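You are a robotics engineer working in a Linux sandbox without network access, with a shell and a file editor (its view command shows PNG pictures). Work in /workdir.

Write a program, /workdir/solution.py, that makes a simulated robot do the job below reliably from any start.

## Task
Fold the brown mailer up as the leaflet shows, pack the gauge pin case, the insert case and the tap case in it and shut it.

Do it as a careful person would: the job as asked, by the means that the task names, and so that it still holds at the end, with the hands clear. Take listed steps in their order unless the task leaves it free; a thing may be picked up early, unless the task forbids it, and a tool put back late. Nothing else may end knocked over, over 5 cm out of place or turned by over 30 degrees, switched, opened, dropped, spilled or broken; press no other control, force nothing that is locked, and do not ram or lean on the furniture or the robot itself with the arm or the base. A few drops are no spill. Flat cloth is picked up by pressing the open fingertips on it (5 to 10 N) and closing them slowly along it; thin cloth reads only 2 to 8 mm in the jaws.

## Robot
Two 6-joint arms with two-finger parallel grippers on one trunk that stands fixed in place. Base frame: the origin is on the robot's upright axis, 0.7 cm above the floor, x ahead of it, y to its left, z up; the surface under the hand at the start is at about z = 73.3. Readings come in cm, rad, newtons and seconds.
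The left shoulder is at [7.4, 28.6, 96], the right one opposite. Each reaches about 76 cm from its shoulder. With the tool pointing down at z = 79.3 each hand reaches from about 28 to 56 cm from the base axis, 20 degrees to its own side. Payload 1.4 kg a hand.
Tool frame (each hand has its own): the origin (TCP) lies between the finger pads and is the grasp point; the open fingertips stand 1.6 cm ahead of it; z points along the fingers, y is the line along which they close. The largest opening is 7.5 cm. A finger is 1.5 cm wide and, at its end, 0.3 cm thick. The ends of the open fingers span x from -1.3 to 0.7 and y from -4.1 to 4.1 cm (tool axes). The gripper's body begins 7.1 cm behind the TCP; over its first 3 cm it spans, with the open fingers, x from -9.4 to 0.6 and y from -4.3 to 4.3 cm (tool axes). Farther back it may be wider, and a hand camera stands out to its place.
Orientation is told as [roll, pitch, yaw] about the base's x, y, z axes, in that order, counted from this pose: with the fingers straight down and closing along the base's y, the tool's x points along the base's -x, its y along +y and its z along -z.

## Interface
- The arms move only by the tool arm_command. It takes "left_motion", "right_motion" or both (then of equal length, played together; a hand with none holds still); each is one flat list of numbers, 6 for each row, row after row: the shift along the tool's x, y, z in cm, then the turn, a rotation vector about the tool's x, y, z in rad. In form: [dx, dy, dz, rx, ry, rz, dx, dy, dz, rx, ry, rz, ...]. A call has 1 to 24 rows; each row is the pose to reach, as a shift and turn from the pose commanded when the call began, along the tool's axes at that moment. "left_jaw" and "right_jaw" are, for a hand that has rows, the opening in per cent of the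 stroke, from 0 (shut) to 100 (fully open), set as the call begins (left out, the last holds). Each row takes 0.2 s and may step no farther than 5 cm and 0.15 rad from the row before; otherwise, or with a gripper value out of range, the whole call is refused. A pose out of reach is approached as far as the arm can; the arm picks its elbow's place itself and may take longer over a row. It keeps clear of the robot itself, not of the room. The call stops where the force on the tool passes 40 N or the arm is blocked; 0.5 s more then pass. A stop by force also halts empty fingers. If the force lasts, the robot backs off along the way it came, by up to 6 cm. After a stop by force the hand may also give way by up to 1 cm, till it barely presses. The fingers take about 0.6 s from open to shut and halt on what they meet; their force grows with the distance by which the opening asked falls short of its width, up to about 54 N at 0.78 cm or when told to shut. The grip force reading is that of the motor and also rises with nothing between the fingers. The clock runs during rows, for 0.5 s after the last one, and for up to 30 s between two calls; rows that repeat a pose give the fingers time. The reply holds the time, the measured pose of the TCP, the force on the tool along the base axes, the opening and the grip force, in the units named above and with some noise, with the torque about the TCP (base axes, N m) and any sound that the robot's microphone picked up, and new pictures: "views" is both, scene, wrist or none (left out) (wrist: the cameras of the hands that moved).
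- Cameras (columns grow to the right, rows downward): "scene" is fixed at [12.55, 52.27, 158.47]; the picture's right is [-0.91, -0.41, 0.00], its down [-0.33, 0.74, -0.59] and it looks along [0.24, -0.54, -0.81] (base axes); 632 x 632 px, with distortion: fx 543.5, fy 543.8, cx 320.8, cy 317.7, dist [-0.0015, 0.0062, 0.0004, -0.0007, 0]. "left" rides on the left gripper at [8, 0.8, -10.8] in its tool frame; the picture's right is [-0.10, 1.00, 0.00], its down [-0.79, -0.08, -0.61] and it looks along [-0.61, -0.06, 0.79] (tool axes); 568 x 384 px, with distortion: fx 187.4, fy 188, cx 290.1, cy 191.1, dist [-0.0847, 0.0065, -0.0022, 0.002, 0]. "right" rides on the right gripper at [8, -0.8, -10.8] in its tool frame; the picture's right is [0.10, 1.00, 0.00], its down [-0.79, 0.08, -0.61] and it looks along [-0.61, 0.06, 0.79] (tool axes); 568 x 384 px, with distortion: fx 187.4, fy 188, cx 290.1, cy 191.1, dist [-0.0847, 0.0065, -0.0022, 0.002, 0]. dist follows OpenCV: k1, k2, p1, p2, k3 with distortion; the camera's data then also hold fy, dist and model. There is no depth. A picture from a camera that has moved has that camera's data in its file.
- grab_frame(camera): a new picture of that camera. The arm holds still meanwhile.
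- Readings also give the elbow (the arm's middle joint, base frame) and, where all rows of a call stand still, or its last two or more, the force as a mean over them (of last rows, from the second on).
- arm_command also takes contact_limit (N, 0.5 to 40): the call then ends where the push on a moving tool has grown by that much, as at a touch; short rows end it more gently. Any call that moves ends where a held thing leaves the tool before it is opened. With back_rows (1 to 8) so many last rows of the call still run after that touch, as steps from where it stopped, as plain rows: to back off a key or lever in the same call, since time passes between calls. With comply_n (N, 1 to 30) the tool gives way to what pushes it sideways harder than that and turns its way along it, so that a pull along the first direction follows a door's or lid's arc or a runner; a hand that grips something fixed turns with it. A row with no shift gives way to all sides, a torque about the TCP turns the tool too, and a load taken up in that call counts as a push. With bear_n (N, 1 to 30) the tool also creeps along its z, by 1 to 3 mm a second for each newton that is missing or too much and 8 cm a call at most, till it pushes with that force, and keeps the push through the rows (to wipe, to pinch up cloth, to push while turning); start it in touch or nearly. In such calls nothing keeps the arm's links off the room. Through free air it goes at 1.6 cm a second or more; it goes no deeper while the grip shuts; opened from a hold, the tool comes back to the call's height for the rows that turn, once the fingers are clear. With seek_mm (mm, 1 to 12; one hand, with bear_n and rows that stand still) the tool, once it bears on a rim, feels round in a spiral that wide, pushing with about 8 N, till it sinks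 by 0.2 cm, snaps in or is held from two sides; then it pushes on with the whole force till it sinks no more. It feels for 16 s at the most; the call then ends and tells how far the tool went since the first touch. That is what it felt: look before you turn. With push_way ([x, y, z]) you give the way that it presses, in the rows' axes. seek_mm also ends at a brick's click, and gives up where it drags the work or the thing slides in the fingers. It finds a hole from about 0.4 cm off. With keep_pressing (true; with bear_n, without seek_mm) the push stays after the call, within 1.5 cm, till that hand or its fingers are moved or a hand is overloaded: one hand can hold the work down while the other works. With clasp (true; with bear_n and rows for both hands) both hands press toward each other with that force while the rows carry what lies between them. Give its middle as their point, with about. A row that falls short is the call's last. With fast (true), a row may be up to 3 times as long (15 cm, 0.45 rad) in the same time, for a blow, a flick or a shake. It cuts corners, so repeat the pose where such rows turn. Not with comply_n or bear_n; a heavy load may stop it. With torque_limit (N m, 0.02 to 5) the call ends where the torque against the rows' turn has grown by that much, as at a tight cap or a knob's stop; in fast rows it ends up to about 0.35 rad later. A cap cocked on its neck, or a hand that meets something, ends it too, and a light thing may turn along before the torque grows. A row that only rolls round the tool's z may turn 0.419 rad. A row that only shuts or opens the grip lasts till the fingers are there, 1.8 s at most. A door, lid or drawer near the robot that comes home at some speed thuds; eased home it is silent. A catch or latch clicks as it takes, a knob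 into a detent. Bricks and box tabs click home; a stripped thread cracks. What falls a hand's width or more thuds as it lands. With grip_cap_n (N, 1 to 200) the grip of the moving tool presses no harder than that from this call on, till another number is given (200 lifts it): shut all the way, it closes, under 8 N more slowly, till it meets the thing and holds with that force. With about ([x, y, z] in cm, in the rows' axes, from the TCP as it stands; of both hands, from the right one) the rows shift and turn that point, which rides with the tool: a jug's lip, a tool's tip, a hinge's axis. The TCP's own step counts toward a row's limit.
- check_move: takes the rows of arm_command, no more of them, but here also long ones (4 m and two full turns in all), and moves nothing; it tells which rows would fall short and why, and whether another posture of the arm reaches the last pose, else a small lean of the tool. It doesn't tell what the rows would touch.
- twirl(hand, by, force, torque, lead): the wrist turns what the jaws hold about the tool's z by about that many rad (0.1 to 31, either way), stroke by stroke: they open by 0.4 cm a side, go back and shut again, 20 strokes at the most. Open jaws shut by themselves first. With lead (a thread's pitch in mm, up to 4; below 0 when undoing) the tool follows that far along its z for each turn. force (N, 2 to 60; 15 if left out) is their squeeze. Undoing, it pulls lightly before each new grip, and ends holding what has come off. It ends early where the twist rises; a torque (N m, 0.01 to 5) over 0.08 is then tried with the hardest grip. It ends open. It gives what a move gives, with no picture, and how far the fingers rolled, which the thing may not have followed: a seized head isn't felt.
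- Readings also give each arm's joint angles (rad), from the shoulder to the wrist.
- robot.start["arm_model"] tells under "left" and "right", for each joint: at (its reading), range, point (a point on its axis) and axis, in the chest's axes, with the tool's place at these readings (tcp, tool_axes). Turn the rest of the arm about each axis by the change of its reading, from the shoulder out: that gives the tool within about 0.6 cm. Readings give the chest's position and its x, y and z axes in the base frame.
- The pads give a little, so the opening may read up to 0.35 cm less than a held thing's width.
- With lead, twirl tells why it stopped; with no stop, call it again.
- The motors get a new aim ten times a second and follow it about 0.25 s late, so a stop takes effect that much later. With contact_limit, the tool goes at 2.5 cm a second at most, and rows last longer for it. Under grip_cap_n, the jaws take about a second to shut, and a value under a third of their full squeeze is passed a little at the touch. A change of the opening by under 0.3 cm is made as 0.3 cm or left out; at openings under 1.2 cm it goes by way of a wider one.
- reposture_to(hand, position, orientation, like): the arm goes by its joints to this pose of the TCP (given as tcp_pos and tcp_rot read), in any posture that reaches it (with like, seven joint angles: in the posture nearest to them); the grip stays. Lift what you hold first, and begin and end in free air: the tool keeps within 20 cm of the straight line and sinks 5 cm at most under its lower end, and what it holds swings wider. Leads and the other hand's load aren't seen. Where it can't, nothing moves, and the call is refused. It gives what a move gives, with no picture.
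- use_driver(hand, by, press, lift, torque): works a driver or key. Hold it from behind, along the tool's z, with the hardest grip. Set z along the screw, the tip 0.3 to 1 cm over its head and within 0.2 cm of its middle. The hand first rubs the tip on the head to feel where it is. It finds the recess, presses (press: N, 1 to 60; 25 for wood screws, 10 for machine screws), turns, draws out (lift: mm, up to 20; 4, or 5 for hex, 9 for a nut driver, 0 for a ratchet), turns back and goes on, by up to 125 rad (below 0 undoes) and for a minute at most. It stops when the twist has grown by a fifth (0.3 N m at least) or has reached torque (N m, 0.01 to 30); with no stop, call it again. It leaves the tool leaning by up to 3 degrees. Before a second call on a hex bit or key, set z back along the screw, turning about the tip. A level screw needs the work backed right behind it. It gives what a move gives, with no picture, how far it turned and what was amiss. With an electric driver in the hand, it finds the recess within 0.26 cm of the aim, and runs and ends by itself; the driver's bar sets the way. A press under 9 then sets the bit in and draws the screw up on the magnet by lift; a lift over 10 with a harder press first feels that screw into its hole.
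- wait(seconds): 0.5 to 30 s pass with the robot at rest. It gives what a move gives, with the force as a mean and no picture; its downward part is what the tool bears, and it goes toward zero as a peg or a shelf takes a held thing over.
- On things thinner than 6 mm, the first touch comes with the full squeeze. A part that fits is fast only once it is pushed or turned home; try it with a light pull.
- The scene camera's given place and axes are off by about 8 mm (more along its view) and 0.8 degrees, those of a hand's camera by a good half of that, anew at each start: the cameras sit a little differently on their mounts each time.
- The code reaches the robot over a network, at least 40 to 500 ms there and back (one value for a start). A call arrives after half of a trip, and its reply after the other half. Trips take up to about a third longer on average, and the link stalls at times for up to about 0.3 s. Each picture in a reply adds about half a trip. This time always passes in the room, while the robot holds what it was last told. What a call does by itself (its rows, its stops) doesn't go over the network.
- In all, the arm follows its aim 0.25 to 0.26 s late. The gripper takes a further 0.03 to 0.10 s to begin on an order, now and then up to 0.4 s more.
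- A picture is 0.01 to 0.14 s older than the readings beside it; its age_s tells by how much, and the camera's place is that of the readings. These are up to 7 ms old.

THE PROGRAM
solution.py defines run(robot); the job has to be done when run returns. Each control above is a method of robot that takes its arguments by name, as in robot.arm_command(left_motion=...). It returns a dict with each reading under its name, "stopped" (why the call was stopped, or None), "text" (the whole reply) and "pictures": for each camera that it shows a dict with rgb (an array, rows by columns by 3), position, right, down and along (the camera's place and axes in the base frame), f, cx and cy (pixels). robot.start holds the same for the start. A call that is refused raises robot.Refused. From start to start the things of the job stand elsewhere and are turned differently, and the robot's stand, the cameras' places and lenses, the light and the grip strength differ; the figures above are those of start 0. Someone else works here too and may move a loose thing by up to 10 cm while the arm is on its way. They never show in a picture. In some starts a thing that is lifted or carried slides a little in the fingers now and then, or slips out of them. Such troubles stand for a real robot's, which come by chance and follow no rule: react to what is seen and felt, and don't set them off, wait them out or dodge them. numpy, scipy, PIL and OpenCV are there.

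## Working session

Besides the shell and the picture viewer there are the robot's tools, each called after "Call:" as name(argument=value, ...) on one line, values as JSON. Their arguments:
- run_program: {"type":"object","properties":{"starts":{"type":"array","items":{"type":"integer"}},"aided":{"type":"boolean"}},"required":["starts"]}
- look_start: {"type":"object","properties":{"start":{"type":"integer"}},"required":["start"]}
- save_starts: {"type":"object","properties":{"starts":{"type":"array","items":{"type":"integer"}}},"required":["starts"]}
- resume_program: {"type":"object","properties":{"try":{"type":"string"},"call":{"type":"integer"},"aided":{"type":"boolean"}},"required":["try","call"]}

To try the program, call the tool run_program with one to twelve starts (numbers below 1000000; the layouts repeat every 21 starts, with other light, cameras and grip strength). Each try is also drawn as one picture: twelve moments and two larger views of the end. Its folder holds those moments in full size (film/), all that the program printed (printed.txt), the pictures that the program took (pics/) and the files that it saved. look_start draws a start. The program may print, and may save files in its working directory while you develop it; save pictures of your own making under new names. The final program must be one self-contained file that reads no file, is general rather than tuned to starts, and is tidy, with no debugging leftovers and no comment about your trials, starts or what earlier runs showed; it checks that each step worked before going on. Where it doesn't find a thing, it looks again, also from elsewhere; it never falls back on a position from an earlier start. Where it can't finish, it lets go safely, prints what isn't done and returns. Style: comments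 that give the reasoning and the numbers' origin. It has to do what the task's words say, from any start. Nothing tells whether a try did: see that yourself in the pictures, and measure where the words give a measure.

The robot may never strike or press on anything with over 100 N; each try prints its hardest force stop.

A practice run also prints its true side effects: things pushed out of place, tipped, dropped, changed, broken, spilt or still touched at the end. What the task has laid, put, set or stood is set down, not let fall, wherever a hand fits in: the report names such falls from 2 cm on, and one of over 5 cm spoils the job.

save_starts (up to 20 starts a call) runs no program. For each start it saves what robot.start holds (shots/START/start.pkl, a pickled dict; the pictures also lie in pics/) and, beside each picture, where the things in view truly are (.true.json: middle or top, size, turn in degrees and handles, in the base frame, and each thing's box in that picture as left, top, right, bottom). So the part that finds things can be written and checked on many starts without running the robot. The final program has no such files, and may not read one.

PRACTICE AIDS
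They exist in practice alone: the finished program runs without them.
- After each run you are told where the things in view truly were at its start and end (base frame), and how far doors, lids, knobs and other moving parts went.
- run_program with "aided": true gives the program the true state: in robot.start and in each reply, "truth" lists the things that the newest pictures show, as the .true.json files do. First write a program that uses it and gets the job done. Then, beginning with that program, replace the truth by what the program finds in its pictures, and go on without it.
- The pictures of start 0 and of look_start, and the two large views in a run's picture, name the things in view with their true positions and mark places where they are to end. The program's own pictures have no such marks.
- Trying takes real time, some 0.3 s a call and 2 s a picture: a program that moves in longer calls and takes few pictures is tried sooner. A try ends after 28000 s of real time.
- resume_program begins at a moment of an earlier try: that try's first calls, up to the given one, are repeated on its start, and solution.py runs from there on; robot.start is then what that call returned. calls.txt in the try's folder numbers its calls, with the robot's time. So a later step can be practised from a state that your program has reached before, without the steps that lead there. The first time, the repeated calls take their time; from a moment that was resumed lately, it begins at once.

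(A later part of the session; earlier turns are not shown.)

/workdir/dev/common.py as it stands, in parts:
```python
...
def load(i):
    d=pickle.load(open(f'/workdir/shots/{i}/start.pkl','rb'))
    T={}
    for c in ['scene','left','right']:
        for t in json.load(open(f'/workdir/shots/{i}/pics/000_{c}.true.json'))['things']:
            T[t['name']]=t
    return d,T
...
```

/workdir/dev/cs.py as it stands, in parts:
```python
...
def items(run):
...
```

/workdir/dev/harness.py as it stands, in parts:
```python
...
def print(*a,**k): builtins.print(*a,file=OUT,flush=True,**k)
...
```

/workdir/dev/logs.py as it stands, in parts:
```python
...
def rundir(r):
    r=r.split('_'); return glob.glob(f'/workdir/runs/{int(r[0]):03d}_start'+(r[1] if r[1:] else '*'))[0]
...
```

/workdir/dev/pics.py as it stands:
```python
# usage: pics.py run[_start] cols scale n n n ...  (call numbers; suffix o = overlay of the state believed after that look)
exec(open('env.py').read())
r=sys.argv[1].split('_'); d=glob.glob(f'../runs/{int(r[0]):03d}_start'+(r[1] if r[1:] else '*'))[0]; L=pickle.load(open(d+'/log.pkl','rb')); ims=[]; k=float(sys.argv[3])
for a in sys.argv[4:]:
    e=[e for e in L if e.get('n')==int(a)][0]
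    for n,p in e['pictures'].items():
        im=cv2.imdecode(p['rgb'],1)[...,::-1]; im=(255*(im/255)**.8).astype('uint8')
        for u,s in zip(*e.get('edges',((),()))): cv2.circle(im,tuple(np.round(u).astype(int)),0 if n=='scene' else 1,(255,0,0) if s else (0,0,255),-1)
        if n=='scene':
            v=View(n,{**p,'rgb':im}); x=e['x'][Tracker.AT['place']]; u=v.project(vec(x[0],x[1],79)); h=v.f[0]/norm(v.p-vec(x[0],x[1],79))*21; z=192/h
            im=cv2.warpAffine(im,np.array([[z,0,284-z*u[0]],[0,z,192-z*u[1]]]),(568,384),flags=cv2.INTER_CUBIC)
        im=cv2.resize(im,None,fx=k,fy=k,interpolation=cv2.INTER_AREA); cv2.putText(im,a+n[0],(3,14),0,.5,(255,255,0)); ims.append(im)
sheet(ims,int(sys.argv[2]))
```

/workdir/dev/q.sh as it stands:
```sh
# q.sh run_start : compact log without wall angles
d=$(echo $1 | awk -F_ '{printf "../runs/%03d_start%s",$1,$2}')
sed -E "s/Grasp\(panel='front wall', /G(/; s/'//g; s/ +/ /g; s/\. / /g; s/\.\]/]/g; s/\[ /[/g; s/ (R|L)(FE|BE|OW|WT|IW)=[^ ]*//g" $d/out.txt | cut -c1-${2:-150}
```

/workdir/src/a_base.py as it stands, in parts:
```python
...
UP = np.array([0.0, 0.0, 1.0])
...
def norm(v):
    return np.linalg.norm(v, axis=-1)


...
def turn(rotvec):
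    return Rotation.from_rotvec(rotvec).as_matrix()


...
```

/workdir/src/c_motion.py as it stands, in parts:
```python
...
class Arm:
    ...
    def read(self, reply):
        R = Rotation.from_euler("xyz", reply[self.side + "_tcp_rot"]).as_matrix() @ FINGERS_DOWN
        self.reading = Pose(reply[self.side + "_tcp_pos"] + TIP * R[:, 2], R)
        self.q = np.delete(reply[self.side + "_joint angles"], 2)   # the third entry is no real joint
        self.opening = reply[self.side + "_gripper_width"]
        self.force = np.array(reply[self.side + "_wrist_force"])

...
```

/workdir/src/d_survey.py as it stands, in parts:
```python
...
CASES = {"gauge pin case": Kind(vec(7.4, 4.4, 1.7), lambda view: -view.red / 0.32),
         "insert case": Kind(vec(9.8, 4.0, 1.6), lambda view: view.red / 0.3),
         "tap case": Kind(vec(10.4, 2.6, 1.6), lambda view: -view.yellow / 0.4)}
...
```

```bash
cd /workdir/dev && cat ../src/d_survey.py | sed -n 75,232p; python3 pics.py 59_19 3 0.7 895 905 2>&1 | tail -3
```

```text
Kind = namedtuple("Kind", "size tint")
CASES = {"gauge pin case": Kind(vec(7.4, 4.4, 1.7), lambda view: -view.red / 0.32),
         "insert case": Kind(vec(9.8, 4.0, 1.6), lambda view: view.red / 0.3),
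         "tap case": Kind(vec(10.4, 2.6, 1.6), lambda view: -view.yellow / 0.4)}
Case = namedtuple("Case", "p yaw")   # p is the middle of its underside
# How much each pixel looks like the case or its label, is open to view, and looks like another case.
Sighting = namedtuple("Sighting", "view paint open_to others")


def case_beads(name, case):
    length, width, height = CASES[name].size
    local = np.vstack([beads((0.9 - length / 2, y, height / 2), (length / 2 - 0.9, y, height / 2), 6, 1.0)
                       for y in (0.9 - width / 2, width / 2 - 0.9)])
    return np.c_[case.p + local[:, :3] @ turn(case.yaw * UP).T, local[:, 3]]


def in_box(mailer, point):
    return (abs((point - mailer.p) @ mailer.R)[:2] < (HALF_WIDTH, HALF_DEPTH)).all()


def note_case(cell, name, case):
    """Remembers where a case lies; if that is in the mailer, also in the floor's axes."""
    mailer = cell.mailer
    cell.cases[name], cell.obstacles[name] = case, case_beads(name, case)
    cell.inside.pop(name, None)
    if in_box(mailer, case.p):
        cell.inside[name] = Case((case.p - mailer.p) @ mailer.R, case.yaw - mailer.place[2])


def sighting(cell, view, name, level):
    """What a view shows of a case whose top is at the given level."""
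    cell.tracker.aim(view)
    card, hidden = mailer_masks(cell.mailer, view, level)
    tints = {other: kind.tint(view) for other, kind in CASES.items()}
    # Card is a little red too, and more so in deep shade. Over the mailer only what is redder counts.
    shade = np.clip((4.1 - view.light) / 0.5, 0, 1.5)
    tints["insert case"] -= cv2.resize(card, view.light.shape[::-1]) * (0.9 + shade)
    paints = {other: np.float32(np.clip(tint, 0, 1) * (view.light > 2.6)) for other, tint in tints.items()}
    paint = paints.pop(name)
    rims = cv2.findContours(np.uint8(paint > 0.5), cv2.RETR_EXTERNAL, cv2.CHAIN_APPROX_SIMPLE)[0]
    within = cv2.fillPoly(0 * paint, [cv2.convexHull(rim) for rim in rims], 0.9)
    label = cv2.erode(within, np.ones((3, 3))) * (view.light > 4.3)
    return Sighting(view, np.maximum(paint, label), view.clear * (1 - hidden), np.maximum(*paints.values()))


def fit_case(name, sightings, near, known):
    """The best fit of a case's outline within 4 cm of a spot, and how much of the outline was found.
    What the pictures leave open is settled by where the case was known to be."""
    length, width, height = CASES[name].size
    ticks = [(vec(t * length, s * width / 2, 0), vec(0, s, 0)) for t in np.linspace(-0.45, 0.45, 10) for s in (-1, 1)]
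    ticks += [(vec(s * length / 2, t * width, 0), vec(s, 0, 0)) for t in np.linspace(-0.3, 0.3, 5) for s in (-1, 1)]
    rng = np.random.default_rng(0)
    tries = near * [1, 1, 0] + rng.uniform(-1, 1, (2500, 3)) * (4, 4, np.pi / 2)
    for gap in (1.0, 0.6, 0.4, 0.3):
        R, middle = turn(tries[:, 2:] * UP), tries * [1, 1, 0] + near * UP
        point, outward = (np.array(part) @ R.transpose(0, 2, 1) for part in zip(*ticks))
        point += middle[:, None]
        score, weight = -0.25 * np.minimum(norm(middle - known), 4), 8.0
        for view, paint, open_to, others in sightings:
            # The outline runs along the foot of the sides that face the camera, else along their top.
            # Another case can hide only the foot. A view counts less where a pixel covers over 6 mm.
            facing = dot(outward, view.p - point)[..., None] > 0
            edge = point + height * UP * ~facing
            inner, outer = view.project(edge + 0.25 * (facing * UP - outward)), view.project(edge + gap * outward)
            seen = sample(view.clear, inner / GRID) * sample(open_to, outer / GRID)
            seen *= (1 - facing[..., 0] * sample(others, outer)) * min(0.6 / view.footprint(near), 1)
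            score += (seen * (sample(paint, inner) - sample(paint, outer))).sum(-1)
            weight += seen.sum(-1)
        order = np.argsort(-score)[:12]
        best, match = tries[order], (score / weight)[order[0]]
        tries = np.r_[best, np.repeat(best, 30, 0) + rng.normal(0, gap / 3, (360, 3)) * [1, 1, 0.2]]
    return Case(vec(*best[0, :2], near[2]), best[0, 2]), match


def find_case(cell, views, name):
    """Looks for a case where it was, and where its colour shows most. False if it isn't seen well."""
    height = CASES[name].size[2]
    sightings = {view: sighting(cell, view, name, cell.bench.z + height) for view in views}
    plan = from_above(cell.tracker, views, lambda view: cv2.blur(sightings[view].paint ** 2, (5, 5)), height / 2)
    plan = cv2.GaussianBlur(plan * cell.free, (0, 0), 2.0)
    peaks = (plan == cv2.dilate(plan, np.ones((7, 7)))) & (plan >= 0.15 * plan.max())
    spots = [vec(*spot, cell.bench.z) for spot in PLAN[peaks][np.argsort(-plan[peaks])[:3]]]
    known = vec(*cell.cases[name].p[:2], cell.bench.z) if name in cell.cases else spots[0]
    fits = [fit_case(name, sightings.values(), spot + 2 * HALF_CARD * in_box(cell.mailer, spot) * UP, known)
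            for spot in [known] + [spot for spot in spots if norm(spot - known) > 2]]
    case, match = max(fits, key=lambda fit: fit[1])
    cell.cmatch = match #dbg
    if match > 0.2:
        note_case(cell, name, case)
    return match > 0.2


def survey(cell):
    """Finds the flat blank, and uses it as a chart to measure the errors of arms and cameras."""
    tracker = cell.tracker
    tracker.begin()
    for side in sorted(SIDE, key=lambda side: -SIDE[side] * cell.pose(side).p[1]):
        cell.travel(side, Pose(*chain(side, PARKED)[:2]), STROKE)
    rounds = [cell.views()]
    tracker.grey = {view.name: view.grey for view in rounds[0]}
    for z, x, tip in (((0, -0.3, -1), (0, 1, 0), (38, 12, 12)), ((0.7, -0.4, -1), (0, 1, 0), (34, 12, 14)),
                      ((0.3, -0.8, -1), (-1, 0, 0), (40, 11, 12)), ((0.3, -0.2, -1), (-1, 0.6, 0), (44, 12, 9))):
        for side, s in SIDE.items():
            flip = vec(1, s, 1)
            cell.travel(side, Pose(tip * flip + cell.bench.z * UP, axes(z * flip, x * flip)))
        rounds.append(cell.views(*SIDE))
    for k, side in enumerate(SIDE):
        mounts = [tracker.find_fingertips(views[k], cell.arms[side].opening) for views in rounds]
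        mounts = [mount for mount in mounts if mount is not None]
        if mounts:
            tracker.reset(tracker.AT[side + "_mount"][:3], np.median(mounts, 0), 0.06)
    every = sum(rounds, [])
    tracker.reset(tracker.AT["place"], find_blank(tracker, every), [2, 2, 0.1])
    for views in rounds:
        for view in views[:2]:
            tracker.moved_to(view.name, view.q)
        match = tracker.fit(views[:2], WIDE); print('  round',round(match,2))
        if match < 0.5:
            raise Trouble("the blank was not seen well, or has been moved meanwhile")
    scene = rounds[0][2]
    tracker.point_scene(scene)
    tracker.fit([scene], WIDE)
    find_bench_edge(tracker, every)
    find_leaflet(cell, scene)
    for name in CASES:
        find_case(cell, every, name)
    cell.surveyed = True
    tell(cell,'survey'); print('  edge',cell.bench.edge,round(cell.bench.slope,2),'leaflet',cell.obstacles['leaflet'][:,0].min(initial=99)-3); [tellcase(cell,n) for n in cell.cases]


WIDE = (2.5, 1.5, 1.0, 0.6, 0.4, 0.25, 0.25)


def anywhere(crease, low, high):
    return [{crease: angle} for angle in np.arange(low, high + 1, 3.0)]


def look(cell, *doubts, shift=0.4):
    """Brings the mailer's state up to date. It may have slid by `shift`, and each doubt lists the
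    settings that some creases may have. Where it isn't there, it is sought farther afield."""
    tracker, views = cell.tracker, cell.views()
    steady = ~swinging(name for folds in doubts for name in folds[0])
    before, results = (tracker.x, tracker.P), []
    for reach, swing in ((shift, 0.1 * shift), (13, 0.8)):
        tracker.x, tracker.P = before[0].copy(), before[1].copy()
        if reach >= 1:
            tracker.search_place(views, reach, swing, steady)
        tracker.reset(tracker.AT["place"], tracker.part("place"), min(reach, 2) * vec(1, 1, 0.08))
        for folds in doubts:
            tracker.choose(views, folds)
        results.append((tracker.fit(views, WIDE[1 + (reach < 1):]), tracker.x, tracker.P))
        if results[-1][0] > 0.6:
            break
    cell.match, tracker.x, tracker.P = max(results, key=lambda result: result[0])
    tracker.refresh()
    for name, case in list(cell.inside.items()):
        note_case(cell, name, Case(cell.mailer.point(case.p), case.yaw + cell.mailer.place[2]))
    return views
```

View /workdir/tmp/a.png

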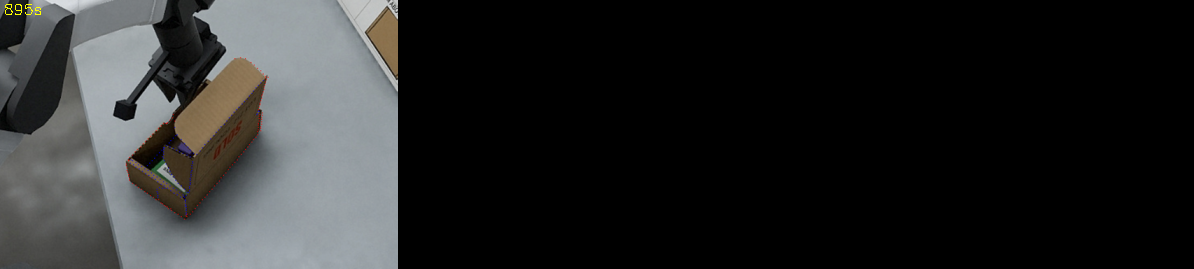

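```bash
cd /workdir/dev && cat inb.py logs.py; python3 - <<'EOF'
import pickle
L=pickle.load(open('../runs/059_start8/log.pkl','rb'))
print(type(L),len(L))
e=L[703]
print({k:(type(v) if k not in('n','name') else v) for k,v in e.items()})
print(str(e)[:3000])
EOF
```

```text
# inb.py run_start... : true places of the cases in the mailer's frame, whenever they change
exec(open('logs.py').read())
for r in sys.argv[1:]:
    L=pickle.load(open(rundir(r)+'/log.pkl','rb')); last={}; print('##',r)
    for e in L:
        T={t['name']:t for t in e.get('truth') or []}; m=T.get('brown mailer')
        for n in CASES:
            if m and n in T and not m['tilt']:
                p=(np.array(T[n]['centre'])-m['centre'])@turn(np.radians(m['yaw'])*UP); y=(T[n]['yaw']-m['yaw']+45)%180-45
                if abs(p[0])<9 and abs(p[1])<5 and (n not in last or norm(p-last[n][0])>.3 or abs(y-last[n][1])>3): last[n]=p,y; print(f"{e['n']} {n[:3]} {p.round(1)} {y:.0f} t{T[n]['tilt']}",end=' | ')
    print()
exec(open('env.py').read())
import zlib,types
sys.modules['solmod']=types.ModuleType('solmod'); sys.modules['solmod'].Case=Case
def short(n): return ''.join(w[0] for w in n.split()).upper() if n!='lid' else 'LID'
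def rundir(r):
    r=r.split('_'); return glob.glob(f'/workdir/runs/{int(r[0]):03d}_start'+(r[1] if r[1:] else '*'))[0]
def looks(run,least=3):
    """yields (call, tracker at the state before the look, views, truth)"""
    d=rundir(run); L=pickle.load(open(d+'/log.pkl','rb')); M=pickle.load(open(d+'/marks.pkl','rb')); S=pickle.loads(zlib.decompress(M[min(M)]))
    T={}; grp=[]
    for e in L+[{}]:
        if 'x' in e: grp.append(e)
        elif grp:
            if len(grp)>=least:
                t=Tracker.__new__(Tracker); t.__dict__.update(S['tr']); t.bench=Bench(); t.bench.__dict__.update(S['bench']); g=grp[0]; t.x,t.P=g['x'].copy(),g['P'].copy(); t.refresh()
                t.posture={h:rq(g,h) for h in SIDE}; V=[]
                for g in grp[:3]: V+=mkviews(t,dict(g,pictures={n:dict(p,rgb=cv2.imdecode(p['rgb'],1)[...,::-1].copy()) for n,p in g['pictures'].items()}))
                yield grp[0]['n'],t,V,T
            grp=[]
        for x in e.get('truth') or []: T[x['name'].replace('brown mailer ','')]=dict(x,n=e.get('n',0))
<class 'list'> 896
{'stopped': <class 'NoneType'>, 'text': <class 'str'>, 'time_s': <class 'float'>, 'left_tcp_pos': <class 'list'>, 'left_tcp_rot': <class 'list'>, 'left_wrist_force': <class 'list'>, 'left_torque': <class 'list'>, 'left_gripper_width': <class 'float'>, 'left_grasp_force': <class 'float'>, 'left_joint angles': <class 'list'>, 'left_elbow': <class 'list'>, 'right_tcp_pos': <class 'list'>, 'right_tcp_rot': <class 'list'>, 'right_wrist_force': <class 'list'>, 'right_torque': <class 'list'>, 'right_gripper_width': <class 'float'>, 'right_grasp_force': <class 'float'>, 'right_joint angles': <class 'list'>, 'right_elbow': <class 'list'>, "right joints allow a turn about the tool's z of": <class 'list'>, 'chest position': <class 'list'>,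 'chest axes': <class 'list'>, 'truth': <class 'list'>, 'pictures': <class 'dict'>, 'n': 703, 'k': <class 'dict'>, 'told': <class 'dict'>}
{'stopped': None, 'text': "time_s: 1297.5\nleft_tcp_pos: [38.03, 36.56, 99.88]\nleft_tcp_rot: [0.119, -0.363, -0.763]\nleft_wrist_force: [-4.7, -2.7, -4.0]\nleft_torque: [0.09, -0.04, 0.07]\nleft_gripper_width: 4.67\nleft_grasp_force: 0.1\nleft_joint angles: [-0.213, 0.024, 0.0, 1.726, 1.082, 1.344, -0.918]\nleft_elbow: [8.6, 30.61, 122.41]\nright_tcp_pos: [36.78, 6.99, 80.65]\nright_tcp_rot: [-0.047, -0.321, 1.431]\nright_wrist_force: [-5.3, -8.4, 1.2]\nright_torque: [-0.07, -0.06, -0.22]\nright_gripper_width: 0.24\nright_grasp_force: 51.5\nright_joint angles: [0.878, 0.813, 0.0, 1.375, 0.654, 1.445, -0.525]\nright_elbow: [19.51, -13.7, 114.1]\nright joints allow a turn about the tool's z of: [2.618, -1.396]\nchest position: [0.0, 0.0, 95.98]\nchest axes: [[1.0, 0.0, 0.0], [0.0, 1.0, 0.0], [0.0, 0.0, 1.0]]", 'time_s': 1297.5, 'left_tcp_pos': [38.03, 36.56, 99.88], 'left_tcp_rot': [0.119, -0.363, -0.763], 'left_wrist_force': [-4.7, -2.7, -4.0], 'left_torque': [0.09, -0.04, 0.07], 'left_gripper_width': 4.67, 'left_grasp_force': 0.1, 'left_joint angles': [-0.213, 0.024, 0.0, 1.726, 1.082, 1.344, -0.918], 'left_elbow': [8.6, 30.61, 122.41], 'right_tcp_pos': [36.78, 6.99, 80.65], 'right_tcp_rot': [-0.047, -0.321, 1.431], 'right_wrist_force': [-5.3, -8.4, 1.2], 'right_torque': [-0.07, -0.06, -0.22], 'right_gripper_width': 0.24, 'right_grasp_force': 51.5, 'right_joint angles': [0.878, 0.813, 0.0, 1.375, 0.654, 1.445, -0.525], 'right_elbow': [19.51, -13.7, 114.1], "right joints allow a turn about the tool's z of": [2.618, -1.396], 'chest position': [0.0, 0.0, 95.98], 'chest axes': [[1.0, 0.0, 0.0], [0.0, 1.0, 0.0], [0.0, 0.0, 1.0]], 'truth':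 [{'name': 'brown mailer', 'centre': [43.9, 8.2, 75.1], 'size': [19.6, 10.8, 0.3], 'yaw': -102.0, 'tilt': 0, 'foot_top_z': [75.0, 75.3]}, {'name': 'gauge pin case', 'centre': [44.4, 2.8, 76.1], 'size': [7.4, 4.4, 1.7], 'yaw': -12.0, 'tilt': 0, 'foot_top_z': [75.3, 77.0]}, {'name': 'brown mailer inside', 'top': [44.3, 8.1, 75.3], 'size': [15.2, 8.1], 'yaw': -102.0}, {'name': 'insert case', 'centre': [47.5, 9.4, 76.1], 'size': [9.8, 4.0, 1.6], 'yaw': 78.0, 'tilt': 0, 'foot_top_z': [75.3, 76.9]}, {'name': 'tap case', 'centre': [42.6, 11.5, 76.1], 'size': [10.4, 2.6, 1.6], 'yaw': -102.0, 'tilt': 0, 'foot_top_z': [75.3, 76.9]}, {'name': 'brown mailer front wall', 'centre': [38.6, 9.3, 78.0], 'moves': 'turns', 'axis': [0.21, 0.98, 0.0], 'pivot': [38.6, 9.3, 75.1], 'now': 89.7, 'shut_open': [90.0, 0.0]}, {'name': 'brown mailer right inner wall', 'centre': [42.0, -0.7, 78.1], 'handles': [[42.1, -0.7, 76.0]], 'moves': 'turns', 'axis': [-0.98, 0.21, 0.0], 'pivot': [42.0, -0.8, 81.0], 'now': 94.3, 'shut_open': [90.0, 0.0]}, {'name': 'brown mailer right wall top', 'centre': [42.0, -1.1, 80.9], 'moves': 'turns', 'axis': [-0.98, 0.21, 0.0], 'pivot': [41.9, -1.5, 80.9], 'now': 85.0, 'shut_open': [90.0, 0.0]}, {'name': 'brown mailer right outer wall', 'centre': [41.9, -1.4, 78.0], 'moves': 'turns', 'axis': [-0.98, 0.21, 0.0], 'pivot
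```

```bash
cd /workdir/dev && cat > wan.py <<'EOF'
# wan.py run_start... : every call in which a packed case moved within the mailer
exec(open('logs.py').read())
np.set_printoptions(precision=1,suppress=True)
for r in sys.argv[1:]:
    L=pickle.load(open(rundir(r)+'/log.pkl','rb')); last={}; lm=None; print('##',r); lt=0
    for e in L:
        T={t['name']:t for t in e.get('truth') or []}; m=T.get('brown mailer')
        if not m: continue
        place=np.r_[m['centre'],m['yaw']]; out=''
        for n in CASES:
            if n in T:
                p=(np.array(T[n]['centre'])-m['centre'])@turn(np.radians(m['yaw'])*UP)
                if abs(p[0])<9 and abs(p[1])<5 and p[2]<1.6:
                    if n in last: out+=f' {n[:3]} {(p-last[n])[:2]}'
                    last[n]=p
        if lm is not None and last and (norm((place-lm)[:2])>0.7 or abs(place-lm)[3]>3 or m['tilt']):
            d=(place-lm)[:3]@turn(np.radians(m['yaw'])*UP)
            print(e['n'],f"dt {e['time_s']-lt:.0f} moved {d[:2]} turn {(place-lm)[3]:.0f} tilt {m['tilt']} z {m['foot_top_z']}",out)
        lm=place; lt=e['time_s']
EOF
python3 wan.py 59_8 59_19 59_1 59_15 59_18 59_10| cut -c1-150 | awk 'NR<75'
```

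```text
## 59_8
599 dt 4 moved [1.5 1.6] turn 19 tilt 0 z [75.0, 75.3]  gau [-0.  0.]
655 dt 6 moved [-0.7  1.5] turn -30 tilt 0 z [75.0, 75.3]  gau [0.  0.2] ins [0.1 0.2]
656 dt 5 moved [-1.3  2. ] turn -27 tilt 0 z [75.0, 75.3]  gau [ 0.1 -0. ] ins [0.1 0. ]
703 dt 6 moved [-6.2 -7. ] turn 25 tilt 0 z [75.0, 75.3]  gau [0.3 0.2] ins [0.7 1. ] tap [-0.   0.1]
704 dt 2 moved [-2.9 -2.2] turn 10 tilt 0 z [75.0, 75.3]  gau [ 0.4 -0. ] ins [ 0.3 -0. ] tap [0.1 0.2]
726 dt 6 moved [ 0.3 -0.4] turn 2 tilt 4 z [75.0, 75.9]  gau [0.1 0.1] ins [-0.1  0.1] tap [ 0. -0.]
748 dt 6 moved [ 7.2 -0.2] turn 1 tilt 0 z [75.0, 75.3]  gau [ 0.  -0.1] ins [ 0.1 -0.1] tap [-0. -0.]
749 dt 6 moved [ 7.6 -0.2] turn -1 tilt 0 z [75.0, 75.3]  gau [-0. -0.] ins [-0.1 -0. ] tap [ 0.1 -0.1]
750 dt 5 moved [ 6.8 -0.1] turn 0 tilt 0 z [75.0, 75.3]  gau [0. 0.] ins [0. 0.] tap [0. 0.]
771 dt 6 moved [-0.3 -0.3] turn -3 tilt 5 z [75.0, 76.2]  gau [0.  0.2] ins [0.  0.1] tap [-0.1  0.1]
772 dt 4 moved [0. 0.] turn 0 tilt 1 z [75.0, 75.5]  gau [ 0.  -0.1] ins [0. 0.] tap [ 0.  -0.1]
795 dt 3 moved [-1.7  1.5] turn 9 tilt 0 z [75.0, 75.3]  gau [-0.1 -0.1] ins [-0.1  0. ] tap [-0.1  0. ]
863 dt 6 moved [0.1 2.4] turn -29 tilt 0 z [75.0, 75.3]  gau [0. 0.] ins [0.1 0.1] tap [0. 0.]
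864 dt 5 moved [-0.7  2.8] turn -26 tilt 0 z [75.0, 75.3]  gau [-0.1 -0. ] ins [-0.2  0. ] tap [-0.  0.]
## 59_19
629 dt 5 moved [5.2 2.6] turn 17 tilt 0 z [73.0, 73.3]  gau [-0.1  0.1]
686 dt 5 moved [0.4 0.2] turn -31 tilt 0 z [73.0, 73.3]  gau [-0.1  0.2] ins [-0.   0.1]
687 dt 3 moved [0.5 0.4] turn -16 tilt 0 z [73.0, 73.3]  gau [ 0. -0.] ins [ 0. -0.]
737 dt 5 moved [-7.7 -4.6] turn 20 tilt 0 z [73.0, 73.3]  gau [ 0.2 -0. ] ins [0.4 0.5] tap [0.  0.1]
738 dt 2 moved [-2.9 -1.2] turn 7 tilt 0 z [73.0, 73.3]  gau [0.1 0. ] ins [0.2 0.1] tap [0.  0.1]
761 dt 5 moved [ 0.3 -0.4] turn 2 tilt 8 z [73.0, 74.8]  gau [0.  0.2] ins [-0.1  0. ] tap [-0.1  0.1]
762 dt 4 moved [0. 0.] turn 0 tilt 4 z [73.0, 74.1]  gau [ 0.  -0.1] ins [ 0.  -0.1] tap [ 0.  -0.1]
785 dt 5 moved [ 7.2 -0.9] turn 1 tilt 0 z [73.0, 73.3]  gau [ 0. -0.] ins [0.1 0. ] tap [0.1 0.1]
786 dt 5 moved [ 7.5 -0.8] turn -1 tilt 0 z [73.0, 73.3]  gau [-0.  0.] ins [-0.1 -0. ] tap [ 0.  -0.1]
787 dt 5 moved [ 7.  -0.7] turn 0 tilt 0 z [73.0, 73.3]  gau [-0.1 -0.1] ins [-0.  -0.1] tap [-0.1  0. ]
826 dt 5 moved [-3.3  1.9] turn -18 tilt 0 z [73.0, 73.3]  gau [-0.  -0.1] ins [0.1 0. ] tap [-0.   0.1]
888 dt 5 moved [-2.2  1.2] turn -30 tilt 0 z [73.0, 73.3]  gau [0.1 0.1] ins [0.1 0. ] tap [0.1 0. ]
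889 dt 2 moved [-0.5  0.4] turn -9 tilt 0 z [73.0, 73.3]  gau [-0.1  0.1] ins [-0.2  0. ] tap [-0.1 -0.1]
948 dt 3 moved [-0.5 -1.2] turn -1 tilt 0 z [73.0, 73.3]  gau [-0.   0.2]
979 dt 3 moved [ 0.1 -1.3] turn -5 tilt 0 z [73.0, 73.3]  gau [-0.   0.2]
1011 dt 3 moved [-0.5 -1.2] turn 0 tilt 0 z [73.0, 73.3]  gau [0.  0.3]
1076 dt 3 moved [-0.3 -0.9] turn -1 tilt 0 z [73.0, 73.3] 
1118 dt 75 moved [-1.   1.5] turn -5 tilt 0 z [73.0, 73.3] 
## 59_1
564 dt 5 moved [0.  0.9] turn 21 tilt 0 z [73.3, 73.6]  gau [-0. -0.]
614 dt 6 moved [ 3.2 -4.6] turn 28 tilt 0 z [73.3, 73.6]  gau [ 0.1 -0.1] ins [ 0.1 -0. ]
615 dt 5 moved [ 1.9 -5.5] turn 30 tilt 0 z [73.3, 73.6]  gau [-0.1  0. ] ins [-0.1 -0.2]
616 dt 4 moved [-0.5 -3.7] turn 22 tilt 0 z [73.3, 73.6]  gau [ 0.1 -0. ] ins [0.  0.1]
671 dt 5 moved [-2.8  5.6] turn -30 tilt 0 z [73.3, 73.6]  gau [-0.  -0.1] ins [-0. -0.] tap [0.1 0.2]
672 dt 5 moved [-5.6  5.2] turn -25 tilt 0 z [73.3, 73.6]  gau [ 0.1 -0. ] ins [-0.  -0.1] tap [0.  0.1]
673 dt 5 moved [-5.3  2.8] turn -20 tilt 0 z [73.3, 73.6]  gau [-0.1  0.1] ins [-0.2  0. ] tap [-0.1  0. ]
692 dt 5 moved [-3.  -1.1] turn -25 tilt 0 z [73.3, 73.6]  gau [-0. -0.] ins [0.  0.1] tap [ 0.  -0.1]
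711 dt 5 moved [ 0.4 -0.6] turn 3 tilt 3 z [73.3, 74.2]  gau [0.  0.2] ins [0.  0.1] tap [0.  0.1]
731 dt 5 moved [7.6 0. ] turn 0 tilt 0 z [73.3, 73.6]  gau [0. 0.] ins [0. 0.] tap [0. 0.]
732 dt 5 moved [ 7.7 -0. ] turn -1 tilt 0 z [73.3, 73.6]  gau [-0. -0.] ins [-0. -0.] tap [ 0. -0.]
733 dt 5 moved [7.2 0.1] turn 0 tilt 0 z [73.3, 73.6]  gau [ 0. -0.] ins [-0.  0.] tap [-0.  0.]
752 dt 5 moved [-0.3 -0.4] turn -2 tilt 3 z [73.3, 74.2]  gau [0.1 0.1] ins [0.1 0. ] tap [0.1 0. ]
## 59_15
582 dt 4 moved [0.7 0.2] turn 19 tilt 0 z [73.0, 73.3]  gau [-0.  0.]
666 dt 6 moved [-1.9 -4.1] turn -31 tilt 0 z [73.0, 73.3]  gau [-0.   0.1] ins [0.  0.1]
667 dt 2 moved [-0.6 -1. ] turn -8 tilt 0 z [73.0, 73.3]  gau [ 0.1 -0.1] ins [ 0.1 -0. ]
718 dt 3 moved [-0.3  0.3] turn 8 tilt 0 z [73.0, 73.3]  gau [ 0.1 -0. ] ins [ 0.  -0.1] tap [0. 0.]
738 dt 6 moved [ 0.3 -0.4] turn 3 tilt 1 z [73.0, 73.5]  gau [-0.  -0.1] ins [-0.1  0.1] tap [-0.1  0. ]
760 dt 6 moved [ 5.5 -1.9] turn 16 tilt 0 z [73.0, 73.4]  gau [-0.  0.] ins [0.1 0.1] tap [0.  0.1]
761 dt 2 moved [ 1.5 -0.6] turn 5 tilt 0 z [73.0, 73.4]  gau [ 0.1 -0.1] ins [ 0. -0.] tap [-0.  -0.1]
849 dt 4 moved [-0.5  0.9] turn -1 tilt 0 z [73.0, 73.3]  gau [-0.1 -0.1] ins [-0. -0.] tap [-0.1 -0. ]
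## 59_18
585 dt 3 moved [-0.7  0.1] turn 9 tilt 0 z [74.3, 74.6]  gau [-0.  0.]
640 dt 6 moved [ 0.2 -0.2] turn -31 tilt 0 z [74.3, 74.6]  gau [-0.1  0.1] ins [-0. -0.]
641 dt 2 moved [-0.1  0. ] turn -8 tilt 0 z [74.3, 74.6]  gau [0.1 0.1] ins [-0. -0.]
696 dt 6 moved [-3.9 -5. ] turn 9 tilt 0 z [74.3, 74.6]  gau [-0.   0.1] ins [ 0.1 -0. ] tap [ 0. -0.]
697 dt 5 moved [-5.4 -4.2] turn 9 tilt 0 z [74.3, 74.6]  gau [-0.   0.1] ins [-0.1 -0. ] tap [-0.  0.]
718 dt 6 moved [ 0.4 -0.5] turn 3 tilt 3 z [74.3, 75.3]  gau [0. 0.] ins [0. 0.]
739 dt 6 moved [6.6 2. ] turn 4 tilt 0 z [74.3, 74.6]  gau [ 0.1 -0.1] ins [ 0. -0.] tap [0.1 0.1]
740 dt 6 moved [7.2 2.1] turn 3 tilt 0 z [74.3, 74.6]  gau [-0.   0.1] ins [-0.   0.1] tap [-0. -0.]
741 dt 3 moved [3.6 0.9] turn 2 tilt 0 z [74.3, 74.6]  gau [-0.1 -0.1] ins [-0. -0.] tap [-0.1  0. ]
762 dt 6 moved [-0.2 -0.4] turn -2 tilt 4 z [74.3, 75.4]  gau [0.1 0.1] ins [-0.1  0.1]
847 dt 3 moved [ 0.6 -1. ] turn -5 tilt 0 z [74.3, 74.6]  gau [0.  0.1] ins [-0.  -0.1] tap [ 0.  -0.1]
877 dt 3 moved [-0.6 -2.4] turn 5 tilt 0 z [74.3, 74.6] 
895 dt 2 moved [0.  0.7] turn 1 tilt 0 z [74.3, 74.6]  gau [ 0.  -0.2]
901 dt 4 moved [-0.3  1. ] turn -2 tilt 0 z [74.3, 74.6]  gau [ 0.2 -0. ]
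931 dt 3 moved [ 0.2 -1.4] turn -3 tilt 0 z [74.3, 74.6]  gau [-0.   0.2]
934 dt 3 moved [ 0.  -0.7] turn -2 tilt 0 z [74.3, 74.6]  gau [0.1 0. ]
```

```bash
cd /workdir/dev && for r in 59_8 59_19 59_18 59_1; do echo $r; sh q.sh $r 140 | awk '/pack the gauge/{f=1} f&&/^ carry/{c=$0} f&&/carried at/{sub(/goal.*/,"",c); print c; print $0}' | sed 's/slant: //; s/along: //; s/camera: //' | paste - - | cut -c1-170; done; sed -n 1,293p ../src/c_motion.py
```

```text
59_8
 carry left {75, -4, -1} [44 0 -70.01] 	 599 l carried at [-1.2 -4.4 3.6] err [-0.2 0.1 0.2] [0 0 -0] F [-5 -5 1] T [3 7 -17] w 0.24
 carry right {60, -4, 1} [48 -0 -130.01] 	 656 r carried at [-5 4.5 3.8] err [0.2 0 0.4] [1 -0 1] F [2 -9 2] T [-6 -7 17] w 0.27
 carry right {75, 4, 1} [40 12 -90.01] 	 704 r carried at [2.8 -14.4 3.3] err [0.7 1.1 -0 ] [2 -1 -2] F [9 2 1] T [15 -2 -23] w 0.24
 carry left {75, -4, -1} [40 -12 -90.01] 	 750 l carried at [17.9 -5.8 3.5] err [-0.5 0.2 0.1] [-0 1 1] F [-9 -5 0] T [12 -29 -1] w 0.27
 carry left {75, -4, -1} [42 -8 -80.01] 	 795 l carried at [-5.6 -4.5 3.3] err [0.4 -0.3 -0.1] [0 -0 -1] F [7 5 -0] T [-7 14 -20] w 0.24
 carry right {75, -4, 1} [46 -12 -140.01] 	 864 r carried at [-3.1 4.4 3.5] err [-0.2 -0.1 0.1] [0 -0 1] F [2 -8 0] T [8 5 16] w 0.27
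59_19
 carry left {75, -4, -1} [48 0 -70.01] 	 630 l carried at [2.3 -1.9 3.6] err [-0.3 -0.2 0.2] [-0 0 -0] F [-5 -6 1] T [1 -9 -7] w 0.27
 carry right {75, 4, 1} [48 -0 -120.01] 	 687 r carried at [-0.4 -6.6 3.8] err [0.5 0.3 0.4] [1 -1 1] F [5 -7 2] T [-22 -10 15] w 0.27
 carry left {75, 4, -1} [44 12 -90.01] 	 738 l carried at [-2.1 -12.5 3.3] err [0.5 0.5 -0.1] [1 -0 -1] F [1 6 -2] T [0 -4 -24] w 0.27
 carry left {75, -4, -1} [42 -12 -90.01] 	 787 l carried at [17.8 -7.8 3.6] err [-0.5 0.3 0.2] [0 0 1] F [-9 -5 1] T [1 -23 5] w 0.27
 carry left {75, -4, -1} [46 -8 -110.01] 	 827 l carried at [-8.7 -0.5 3.4] err [0.1 -0.4 -0 ] [-1 0 0] F [-5 -8 -0] T [14 10 6] w 0.27
 carry right {75, -4, 1} [48 -8 -150.01] 	 889 r carried at [-7.5 0.9 3.3] err [0.5 -0.1 -0.1] [0 -1 1] F [9 -8 1] T [-5 -5 21] w 0.24
59_18
 carry left {75, -4, -1} [42 -4 -80.01] 	 585 l carried at [-3.6 -6 3.6] err [0.4 0 0.2] [-0 -1 -1] F [5 7 -2] T [1 -7 -18] w 0.25
 carry left {75, -4, -1} [42 -4 -120.01] 	 641 l carried at [-6.6 -1.4 3.6] err [0.3 0.1 0.2] [0 -1 1] F [-5 -6 1] T [-1 -10 19] w 0.25
 carry left {75, -4, -1} [36 8 -100.01] 	 697 l carried at [-9.2 -17.3 3.6] err [0.5 0.5 0.2] [1 -0 -1] F [2 6 -3] T [-0 -8 -14] w 0.25
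 carry left {75, -4, -1} [40 -12 -90.01] 	 741 l carried at [13.9 0.8 3.7] err [-0.8 -0.4 0.3] [-0 1 1] F [-8 -5 2] T [-0 -11 -6] w 0.25
59_1
 carry left {75, -4, -1} [44 4 -70.01] 	 564 l carried at [-2.3 -5.7 3.5] err [-0.4 -0.2 0.1] [-0 1 -0] F [-4 -5 2] T [-13 5 -15] w 0.27
 carry right {90, 4, -1} [44 -12 10] 	 616 r carried at [20.7 -1.8 3.6] err [-0.5 0.1 0.1] [0 1 -1] F [-1 -11 -0] T [-10 -3 -13] w 0.27
 carry right {90, 4, -1} [42.44 10.06 -64.53] 	 673 r carried at [-1.5 14.8 3.9] err [0.4 -1.2 0.5] [-2 -1 0] F [-7 -5 1] T [-10 -4 7] w 0.27
 carry left {75, -4, -1} [42 12 -90.01] 	 692 l carried at [-9.2 -2.6 3.6] err [0.3 0.1 0.2] [0 -0 1] F [4 2 -4] T [-3 -2 12] w 0.27
 carry left {75, -4, -1} [42 -12 -90.01] 	 733 l carried at [18.5 -5.8 3.6] err [-0.8 0.3 0.2] [0 1 1] F [-9 -6 1] T [-4 -13 -2] w 0.27


# ------------------------------------------------------------------ moving

# The joints are springs with friction. Each stops short of its aim by LAG (rad) and gives way
# by 1 rad for STIFFNESS (N cm), so aims are set ahead by the lag and by the load to be borne.
LAG = vec(5.5, 20, 14, 14, 13.5, 13) / 1000
STIFFNESS = vec(8000, 8000, 8000, 1200, 1000, 1000)
FINGERS_DOWN = np.diag([-1.0, 1.0, -1.0])
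CHEST_LOW, CHEST_HIGH = vec(-10, -42, 84), vec(16, 42, 89.5)
ARM_GAP = 2.0   # the robot refuses to bring its arms much nearer to each other than this


def between(a, b, share):
    return Pose(a.p + (b.p - a.p) * share, a.R @ turn(turn_of(a.R.T @ b.R) * share),
                a.push + (b.push - a.push) * share, a.twist + (b.twist - a.twist) * share)


def apart(a, b):
    return norm(a.p - b.p), norm(turn_of(a.R.T @ b.R))


def shifted(pose, by):
    return Pose(pose.p + by, pose.R)


def gap_between(spheres, others):
    centres = spheres[..., :3]
    square = dot(centres, centres)[..., None] - 2 * centres @ others[:, :3].T + dot(others[:, :3], others[:, :3])
    return ((np.sqrt(abs(square)) - others[:, 3]).min(-1, initial=99) - spheres[..., 3]).min(-1)


def card_gap(spheres, mailer):
    return (mailer.distance(spheres[..., :3]).min(-1) - spheres[..., 3]).min(-1, initial=99)


def chest_gap(spheres):
    return (norm(spheres[..., :3] - np.clip(spheres[..., :3], CHEST_LOW, CHEST_HIGH)) - spheres[..., 3]).min(-1)


class Arm:
    """What one arm reads, where it is wanted, and what it has been told for that."""

    def __init__(self, side, reply):
        self.side = side
        self.read(reply)
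        self.told = self.goal = self.reading
        self.loaded = self.q.copy()
        self.heading = np.zeros(6)
        self.lead = np.array([-LAG, LAG])
        self.load = np.zeros((0, 4))   # beads of a case in the jaws, in the tip's axes
        self.case = None               # its name, and the slant of the grip
        self.anchor = None             # where the hand took hold of the mailer

    def read(self, reply):
        R = Rotation.from_euler("xyz", reply[self.side + "_tcp_rot"]).as_matrix() @ FINGERS_DOWN
        self.reading = Pose(reply[self.side + "_tcp_pos"] + TIP * R[:, 2], R)
        self.q = np.delete(reply[self.side + "_joint angles"], 2)   # the third entry is no real joint
        self.opening = reply[self.side + "_gripper_width"]
        self.force = np.array(reply[self.side + "_wrist_force"])

    def ahead(self):
        return self.lead.mean(0) + self.heading * (self.lead[1] - self.lead[0]) / 2

    def aim_for(self, goal, offset):
        """The pose to command next so that the hand truly comes to the goal."""
        q, room = joints_for(self.side, goal.p, goal.R)
        if room < -0.03:
            raise Trouble(f"the {self.side} hand cannot reach {goal.p.round()}")
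        loaded = q - offset + jacobian(self.side, q).T @ np.r_[goal.push, goal.twist] / STIFFNESS
        self.heading = np.clip(self.heading + (loaded - self.loaded) / 0.003, -1, 1)
        self.loaded, self.goal = loaded, goal
        return Pose(*chain(self.side, np.clip(loaded + self.ahead(), Q_LOW + 0.01, Q_HIGH - 0.01))[:2])

    def learn(self, in_the_open):
        """Corrects the lead by what is still missing after a move. A miss too large for friction means
        a touch; in the open it means that the robot, after a stop, counts from a pose of its own."""
        miss = self.loaded - self.q
        if abs(miss).max() < 0.03:
            self.lead += 0.8 * miss * [self.heading < -0.9, self.heading > 0.9]
            middle = np.clip(self.lead.mean(0), -0.025, 0.025)
            half = np.clip((self.lead[1] - self.lead[0]) / 2, 0.5 * LAG, 1.8 * LAG)
            self.lead = np.array([middle - half, middle + half])
        elif in_the_open:
            self.lead = np.array([-LAG, LAG])
            self.told = Pose(*chain(self.side, self.q + self.ahead())[:2])


class Cell:
    """The robot together with what is known of its surroundings."""

    def __init__(self, robot):
        self.robot = robot
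        self.arms = {side: Arm(side, robot.start) for side in SIDE}
        self.tracker = Tracker(robot.start, {side: arm.reading for side, arm in self.arms.items()})
        self.bench = self.tracker.bench
        self.obstacles = {"leaflet": np.zeros((0, 4))}
        self.cases, self.inside = {}, {}
        self.free = np.ones(PLAN.shape[:2], bool)   # where on the bench things may lie
        self.match = 0.0                            # how much of the mailer's outline the last look found
        self.surveyed = False
        self.clicks = 0
        self.failures = 0                           # of the step in hand
        self.take(robot.start)

    @property
    def mailer(self):
        return self.tracker.mailer

    def take(self, reply):
        self.reply = reply
        self.clicks += "click" in reply["text"]
        for side, arm in self.arms.items():
            arm.read(reply)

    def joints(self, side):
        return self.arms[side].q + self.tracker.offset(side)

    def pose(self, side):
        """Where the hand truly is, as far as is known."""
        return Pose(*chain(side, self.joints(side))[:2])

    def beads(self, side):
        return arm_beads(side, self.joints(side), self.arms[side].opening)

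    def views(self, *cameras):
        for side, arm in self.arms.items():
            self.tracker.moved_to(side, arm.q)
        spheres = np.vstack([self.beads(side) for side in SIDE])
        return [self.tracker.view(name, self.robot.grab_frame(camera=name)["pictures"][name], spheres)
                for name in cameras or ("left", "right", "scene")]

    def move(self, paths, speed=5.0, jaws=None, **options):
        """Takes hands along straight lines through their lists of poses, in step, at so many
        cm/s (a radian counts as 14 cm). jaws gives openings in cm. False if the robot stopped."""
        jaws = jaws or {}
        legs = max(len(path) for path in paths.values())
        aims = {side: [self.arms[side].told] for side in paths}
        for leg in range(legs):
            ends = {side: (self.arms[side].goal, path[min(leg, len(path) - 1)]) for side, path in paths.items()}
            length = max(max(apart(a, b)[0] + 0.3 * norm(a.push - b.push), 14 * apart(a, b)[1])
                         for a, b in ends.values())
            count = int(length / (0.2 * speed)) + 1
            for share in np.arange(1, count + 1) / count:
                steps = {side: (aims[side][-1], self.arms[side].aim_for(between(a, b, share), self.tracker.offset(side)))
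                         for side, (a, b) in ends.items()}
                # A row may step 5 cm and 0.15 rad at most.
                parts = int(max(max(apart(a, b)[0] / 4.5, apart(a, b)[1] / 0.135) for a, b in steps.values())) + 1
                for side, (a, b) in steps.items():
                    aims[side] += [between(a, b, k / parts) for k in range(1, parts + 1)]
        aims = {side: rows[1:] for side, rows in aims.items()}
        while any(aims.values()):
            # Rotation vectors get ambiguous near half a turn, so a call turns by 2 rad at most.
            count = min([24] + [k for side, rows in aims.items() for k, row in enumerate(rows[:24])
                                if apart(self.arms[side].told, row)[1] > 2])
            if not self.send({side: rows[:count] for side, rows in aims.items()}, jaws, options):
                return False
            aims, jaws = {side: rows[count:] for side, rows in aims.items()}, {}
        return True

    def send(self, aims, jaws, options):
        call = {side + "_jaw": float(np.clip(100 * opening / STROKE, 0, 100)) for side, opening in jaws.items()}
        for side, rows in aims.items():
            p, R = self.arms[side].told[:2]
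            call[side + "_motion"] = [float(v) for row in rows for v in np.r_[
                (row.p - TIP * row.R[:, 2] - p + TIP * R[:, 2]) @ R, turn_of(R.T @ row.R)]]
        try:
            self.take(self.robot.arm_command(**call, **options))
        except self.robot.Refused as refusal:
            raise Trouble(f"a move was refused: {refusal}") from refusal
        # A row that falls short ends the call, and the robot counts on from as far as it got.
        short = re.search(r"(\w+) hand out of reach.*?row (\d+)(?:.*?short by ([\d.]+) cm)?", self.reply["text"])
        for side, rows in aims.items():
            arm = self.arms[side]
            before, arm.told = [arm.told, *rows[:short and int(short[2])]][-2:]
            if short and short[1] == side:
                missing = float(short[3] or 99) + 0.01
                arm.told = between(arm.told, before, missing / max(apart(arm.told, before)[0], missing))
            if self.reply["stopped"]:
                arm.told = arm.reading
            if short or self.reply["stopped"]:
                arm.goal, arm.loaded = self.pose(side), arm.q
        return not (short or self.reply["stopped"])

    def grip(self, side, opening, **options):
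        """Sets the jaws and gives them a second."""
        self.move({side: [self.arms[side].goal] * 4}, jaws={side: opening}, **options)
        return self.arms[side].opening

    def wait(self, seconds):
        self.take(self.robot.wait(seconds=seconds))

    def settle(self, *sides, within=0.12):
        """Works off what friction has left of a move through free air."""
        for attempt in range(4):
            off = [side for side in sides if apart(self.pose(side), self.arms[side].goal)[0] > within]
            for side in off:
                arm = self.arms[side]
                arm.learn(self.clearance(side, self.joints(side), arm.opening) > 2)
                wanted = joints_for(side, *arm.goal[:2])[0] - self.tracker.offset(side)
                arm.heading = np.where(abs(wanted - arm.q) > 0.002, np.sign(wanted - arm.q), arm.heading)
                arm.loaded = wanted
            if not off:
                return
            self.move({side: [self.arms[side].goal] * 2 for side in off})

    def clearance(self, side, q, opening):
        """The least gap between an arm at the postures q and all else."""
        spheres = arm_beads(side, q, opening, self.arms[side].load)
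        others = np.vstack([self.beads(OTHER[side]) + [0, 0, 0, ARM_GAP - 1.5], *self.obstacles.values()])
        return np.min([chest_gap(spheres), gap_between(spheres, others), self.work_gap(spheres, self.mailer)], 0)

    def bench_gap(self, spheres):
        return (spheres[..., 2] - spheres[..., 3]).min(-1) - self.bench.z

    def work_gap(self, spheres, mailer):
        return np.minimum(self.bench_gap(spheres), card_gap(spheres, mailer))

    def route(self, side, start, end, opening, berth=2.5):
        """Postures from start to end that keep a berth from everything, except next to the two ends."""
        tight = self.clearance(side, np.array([start, end]), opening)

        def line(a, b, step=0.035):
            return np.linspace(a, b, int(norm((a - b) * [1, 1, 1, 0.6, 0.5, 0.3]) / step) + 2)

        def free(a, b):
            for q in (line(a, b, 0.15), line(a, b)):
                need = np.minimum(tight[0] + 2 * berth * norm(q - start), tight[1] + 2 * berth * norm(q - end)) - 0.4
                if (self.clearance(side, q, opening) < np.minimum(need, berth)).any():
                    return False
            return True

        # Two trees of free straight lines grow from the ends till one line joins them. A branch
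        # either swings the joints or just shifts the hand, which is the way out of a narrow spot.
        rng = np.random.default_rng(0)
        trees, way = ([[start]], [[end]]), [start, end] if free(start, end) else None
        for attempt in range(500):
            if way:
                break
            own, other = trees[attempt % 2], trees[1 - attempt % 2]
            branch = own[rng.integers(len(own))]
            toward = (PARKED, (start + end) / 2)[rng.integers(2)]
            q = branch[-1] + (toward - branch[-1]) * rng.random() + rng.normal(0, rng.uniform(0.05, 0.45), 6)
            if rng.random() < 0.4:
                p, R = chain(side, branch[-1])[:2]
                q = joints_for(side, p + rng.normal(0, 3, 3), R)[0]
            q = np.clip(q, Q_LOW + 0.08, Q_HIGH - 0.08)
            if free(branch[-1], q):
                own.append(branch + [q])
                partner = min(other, key=lambda known: norm(known[-1] - q))
                if free(q, partner[-1]):
                    way = (own[-1] + partner[::-1])[::1 - 2 * (attempt % 2)]
        if not way and berth > 1:
            return self.route(side, start, end, opening, berth - 0.8)
        if not way:
            raise Trouble(f"no free way for the {side} hand")
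        k = 1
        while k < len(way) - 1:
            if free(way[k - 1], way[k + 1]):
                del way[k]
            else:
                k += 1
        return np.concatenate([line(a, b, 0.06)[1:] for a, b in zip(way, way[1:])])

    def doorstep(self, side, pose, opening):
        """A pose with more room round it than a tight one has, a straight step away."""
        ways = unit([-pose.R[:, 2], *(way for way in itertools.product((-1, 0, 1), (-1, 0, 1), (0, 1)) if any(way))])
        q, room = joints_for(side, pose.p + ways[:, None] * np.linspace(0, 3.5, 6)[:, None], pose.R)
        gaps = np.where(room > 0, self.clearance(side, q, opening), -9)
        best = np.argmax(gaps.mean(1) + 3 * gaps[:, 1:].min(1))
        return shifted(pose, 3.5 * ways[best]) if gaps[best, 0] < min(3, gaps[best, -1] - 0.5) else pose

    def travel(self, side, goal, opening=None):
        """Takes a hand through free air to a pose, around whatever is in the way."""
        arm, here = self.arms[side], self.pose(side)
        q, room = joints_for(side, goal.p, goal.R)
        if room < 0:
            raise Trouble(f"the {side} hand cannot reach {goal.p.round()}")
        width = max(arm.opening, opening or 0)
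        first, last = self.doorstep(side, here, arm.opening), self.doorstep(side, goal, width)
        start, end = (np.clip(joints_for(side, pose.p, pose.R)[0], Q_LOW, Q_HIGH) for pose in (first, last))
        way = chain(side, self.route(side, start, end, width))
        self.tracker.moved_to(side, q - self.tracker.offset(side))
        legs = [([first], 8, {})] * (first is not here)
        legs += [([Pose(p, R) for p, R in zip(way.p, way.R)], 22, {} if opening is None else {side: opening})]
        for path, speed, jaws in legs + [([goal], 8, {})] * (last is not goal):
            if not self.move({side: path}, speed, jaws):
                raise Trouble(f"the {side} hand was stopped on its way")
        self.settle(side, within=0.8)


# A posture high up on the arm's own side, from which its camera overlooks the middle of the bench.
PARKED = joints_for("left", vec(37, 17, 97), axes((0.3, -0.45, -1), (-0.6, 1, 0)))[0]
```

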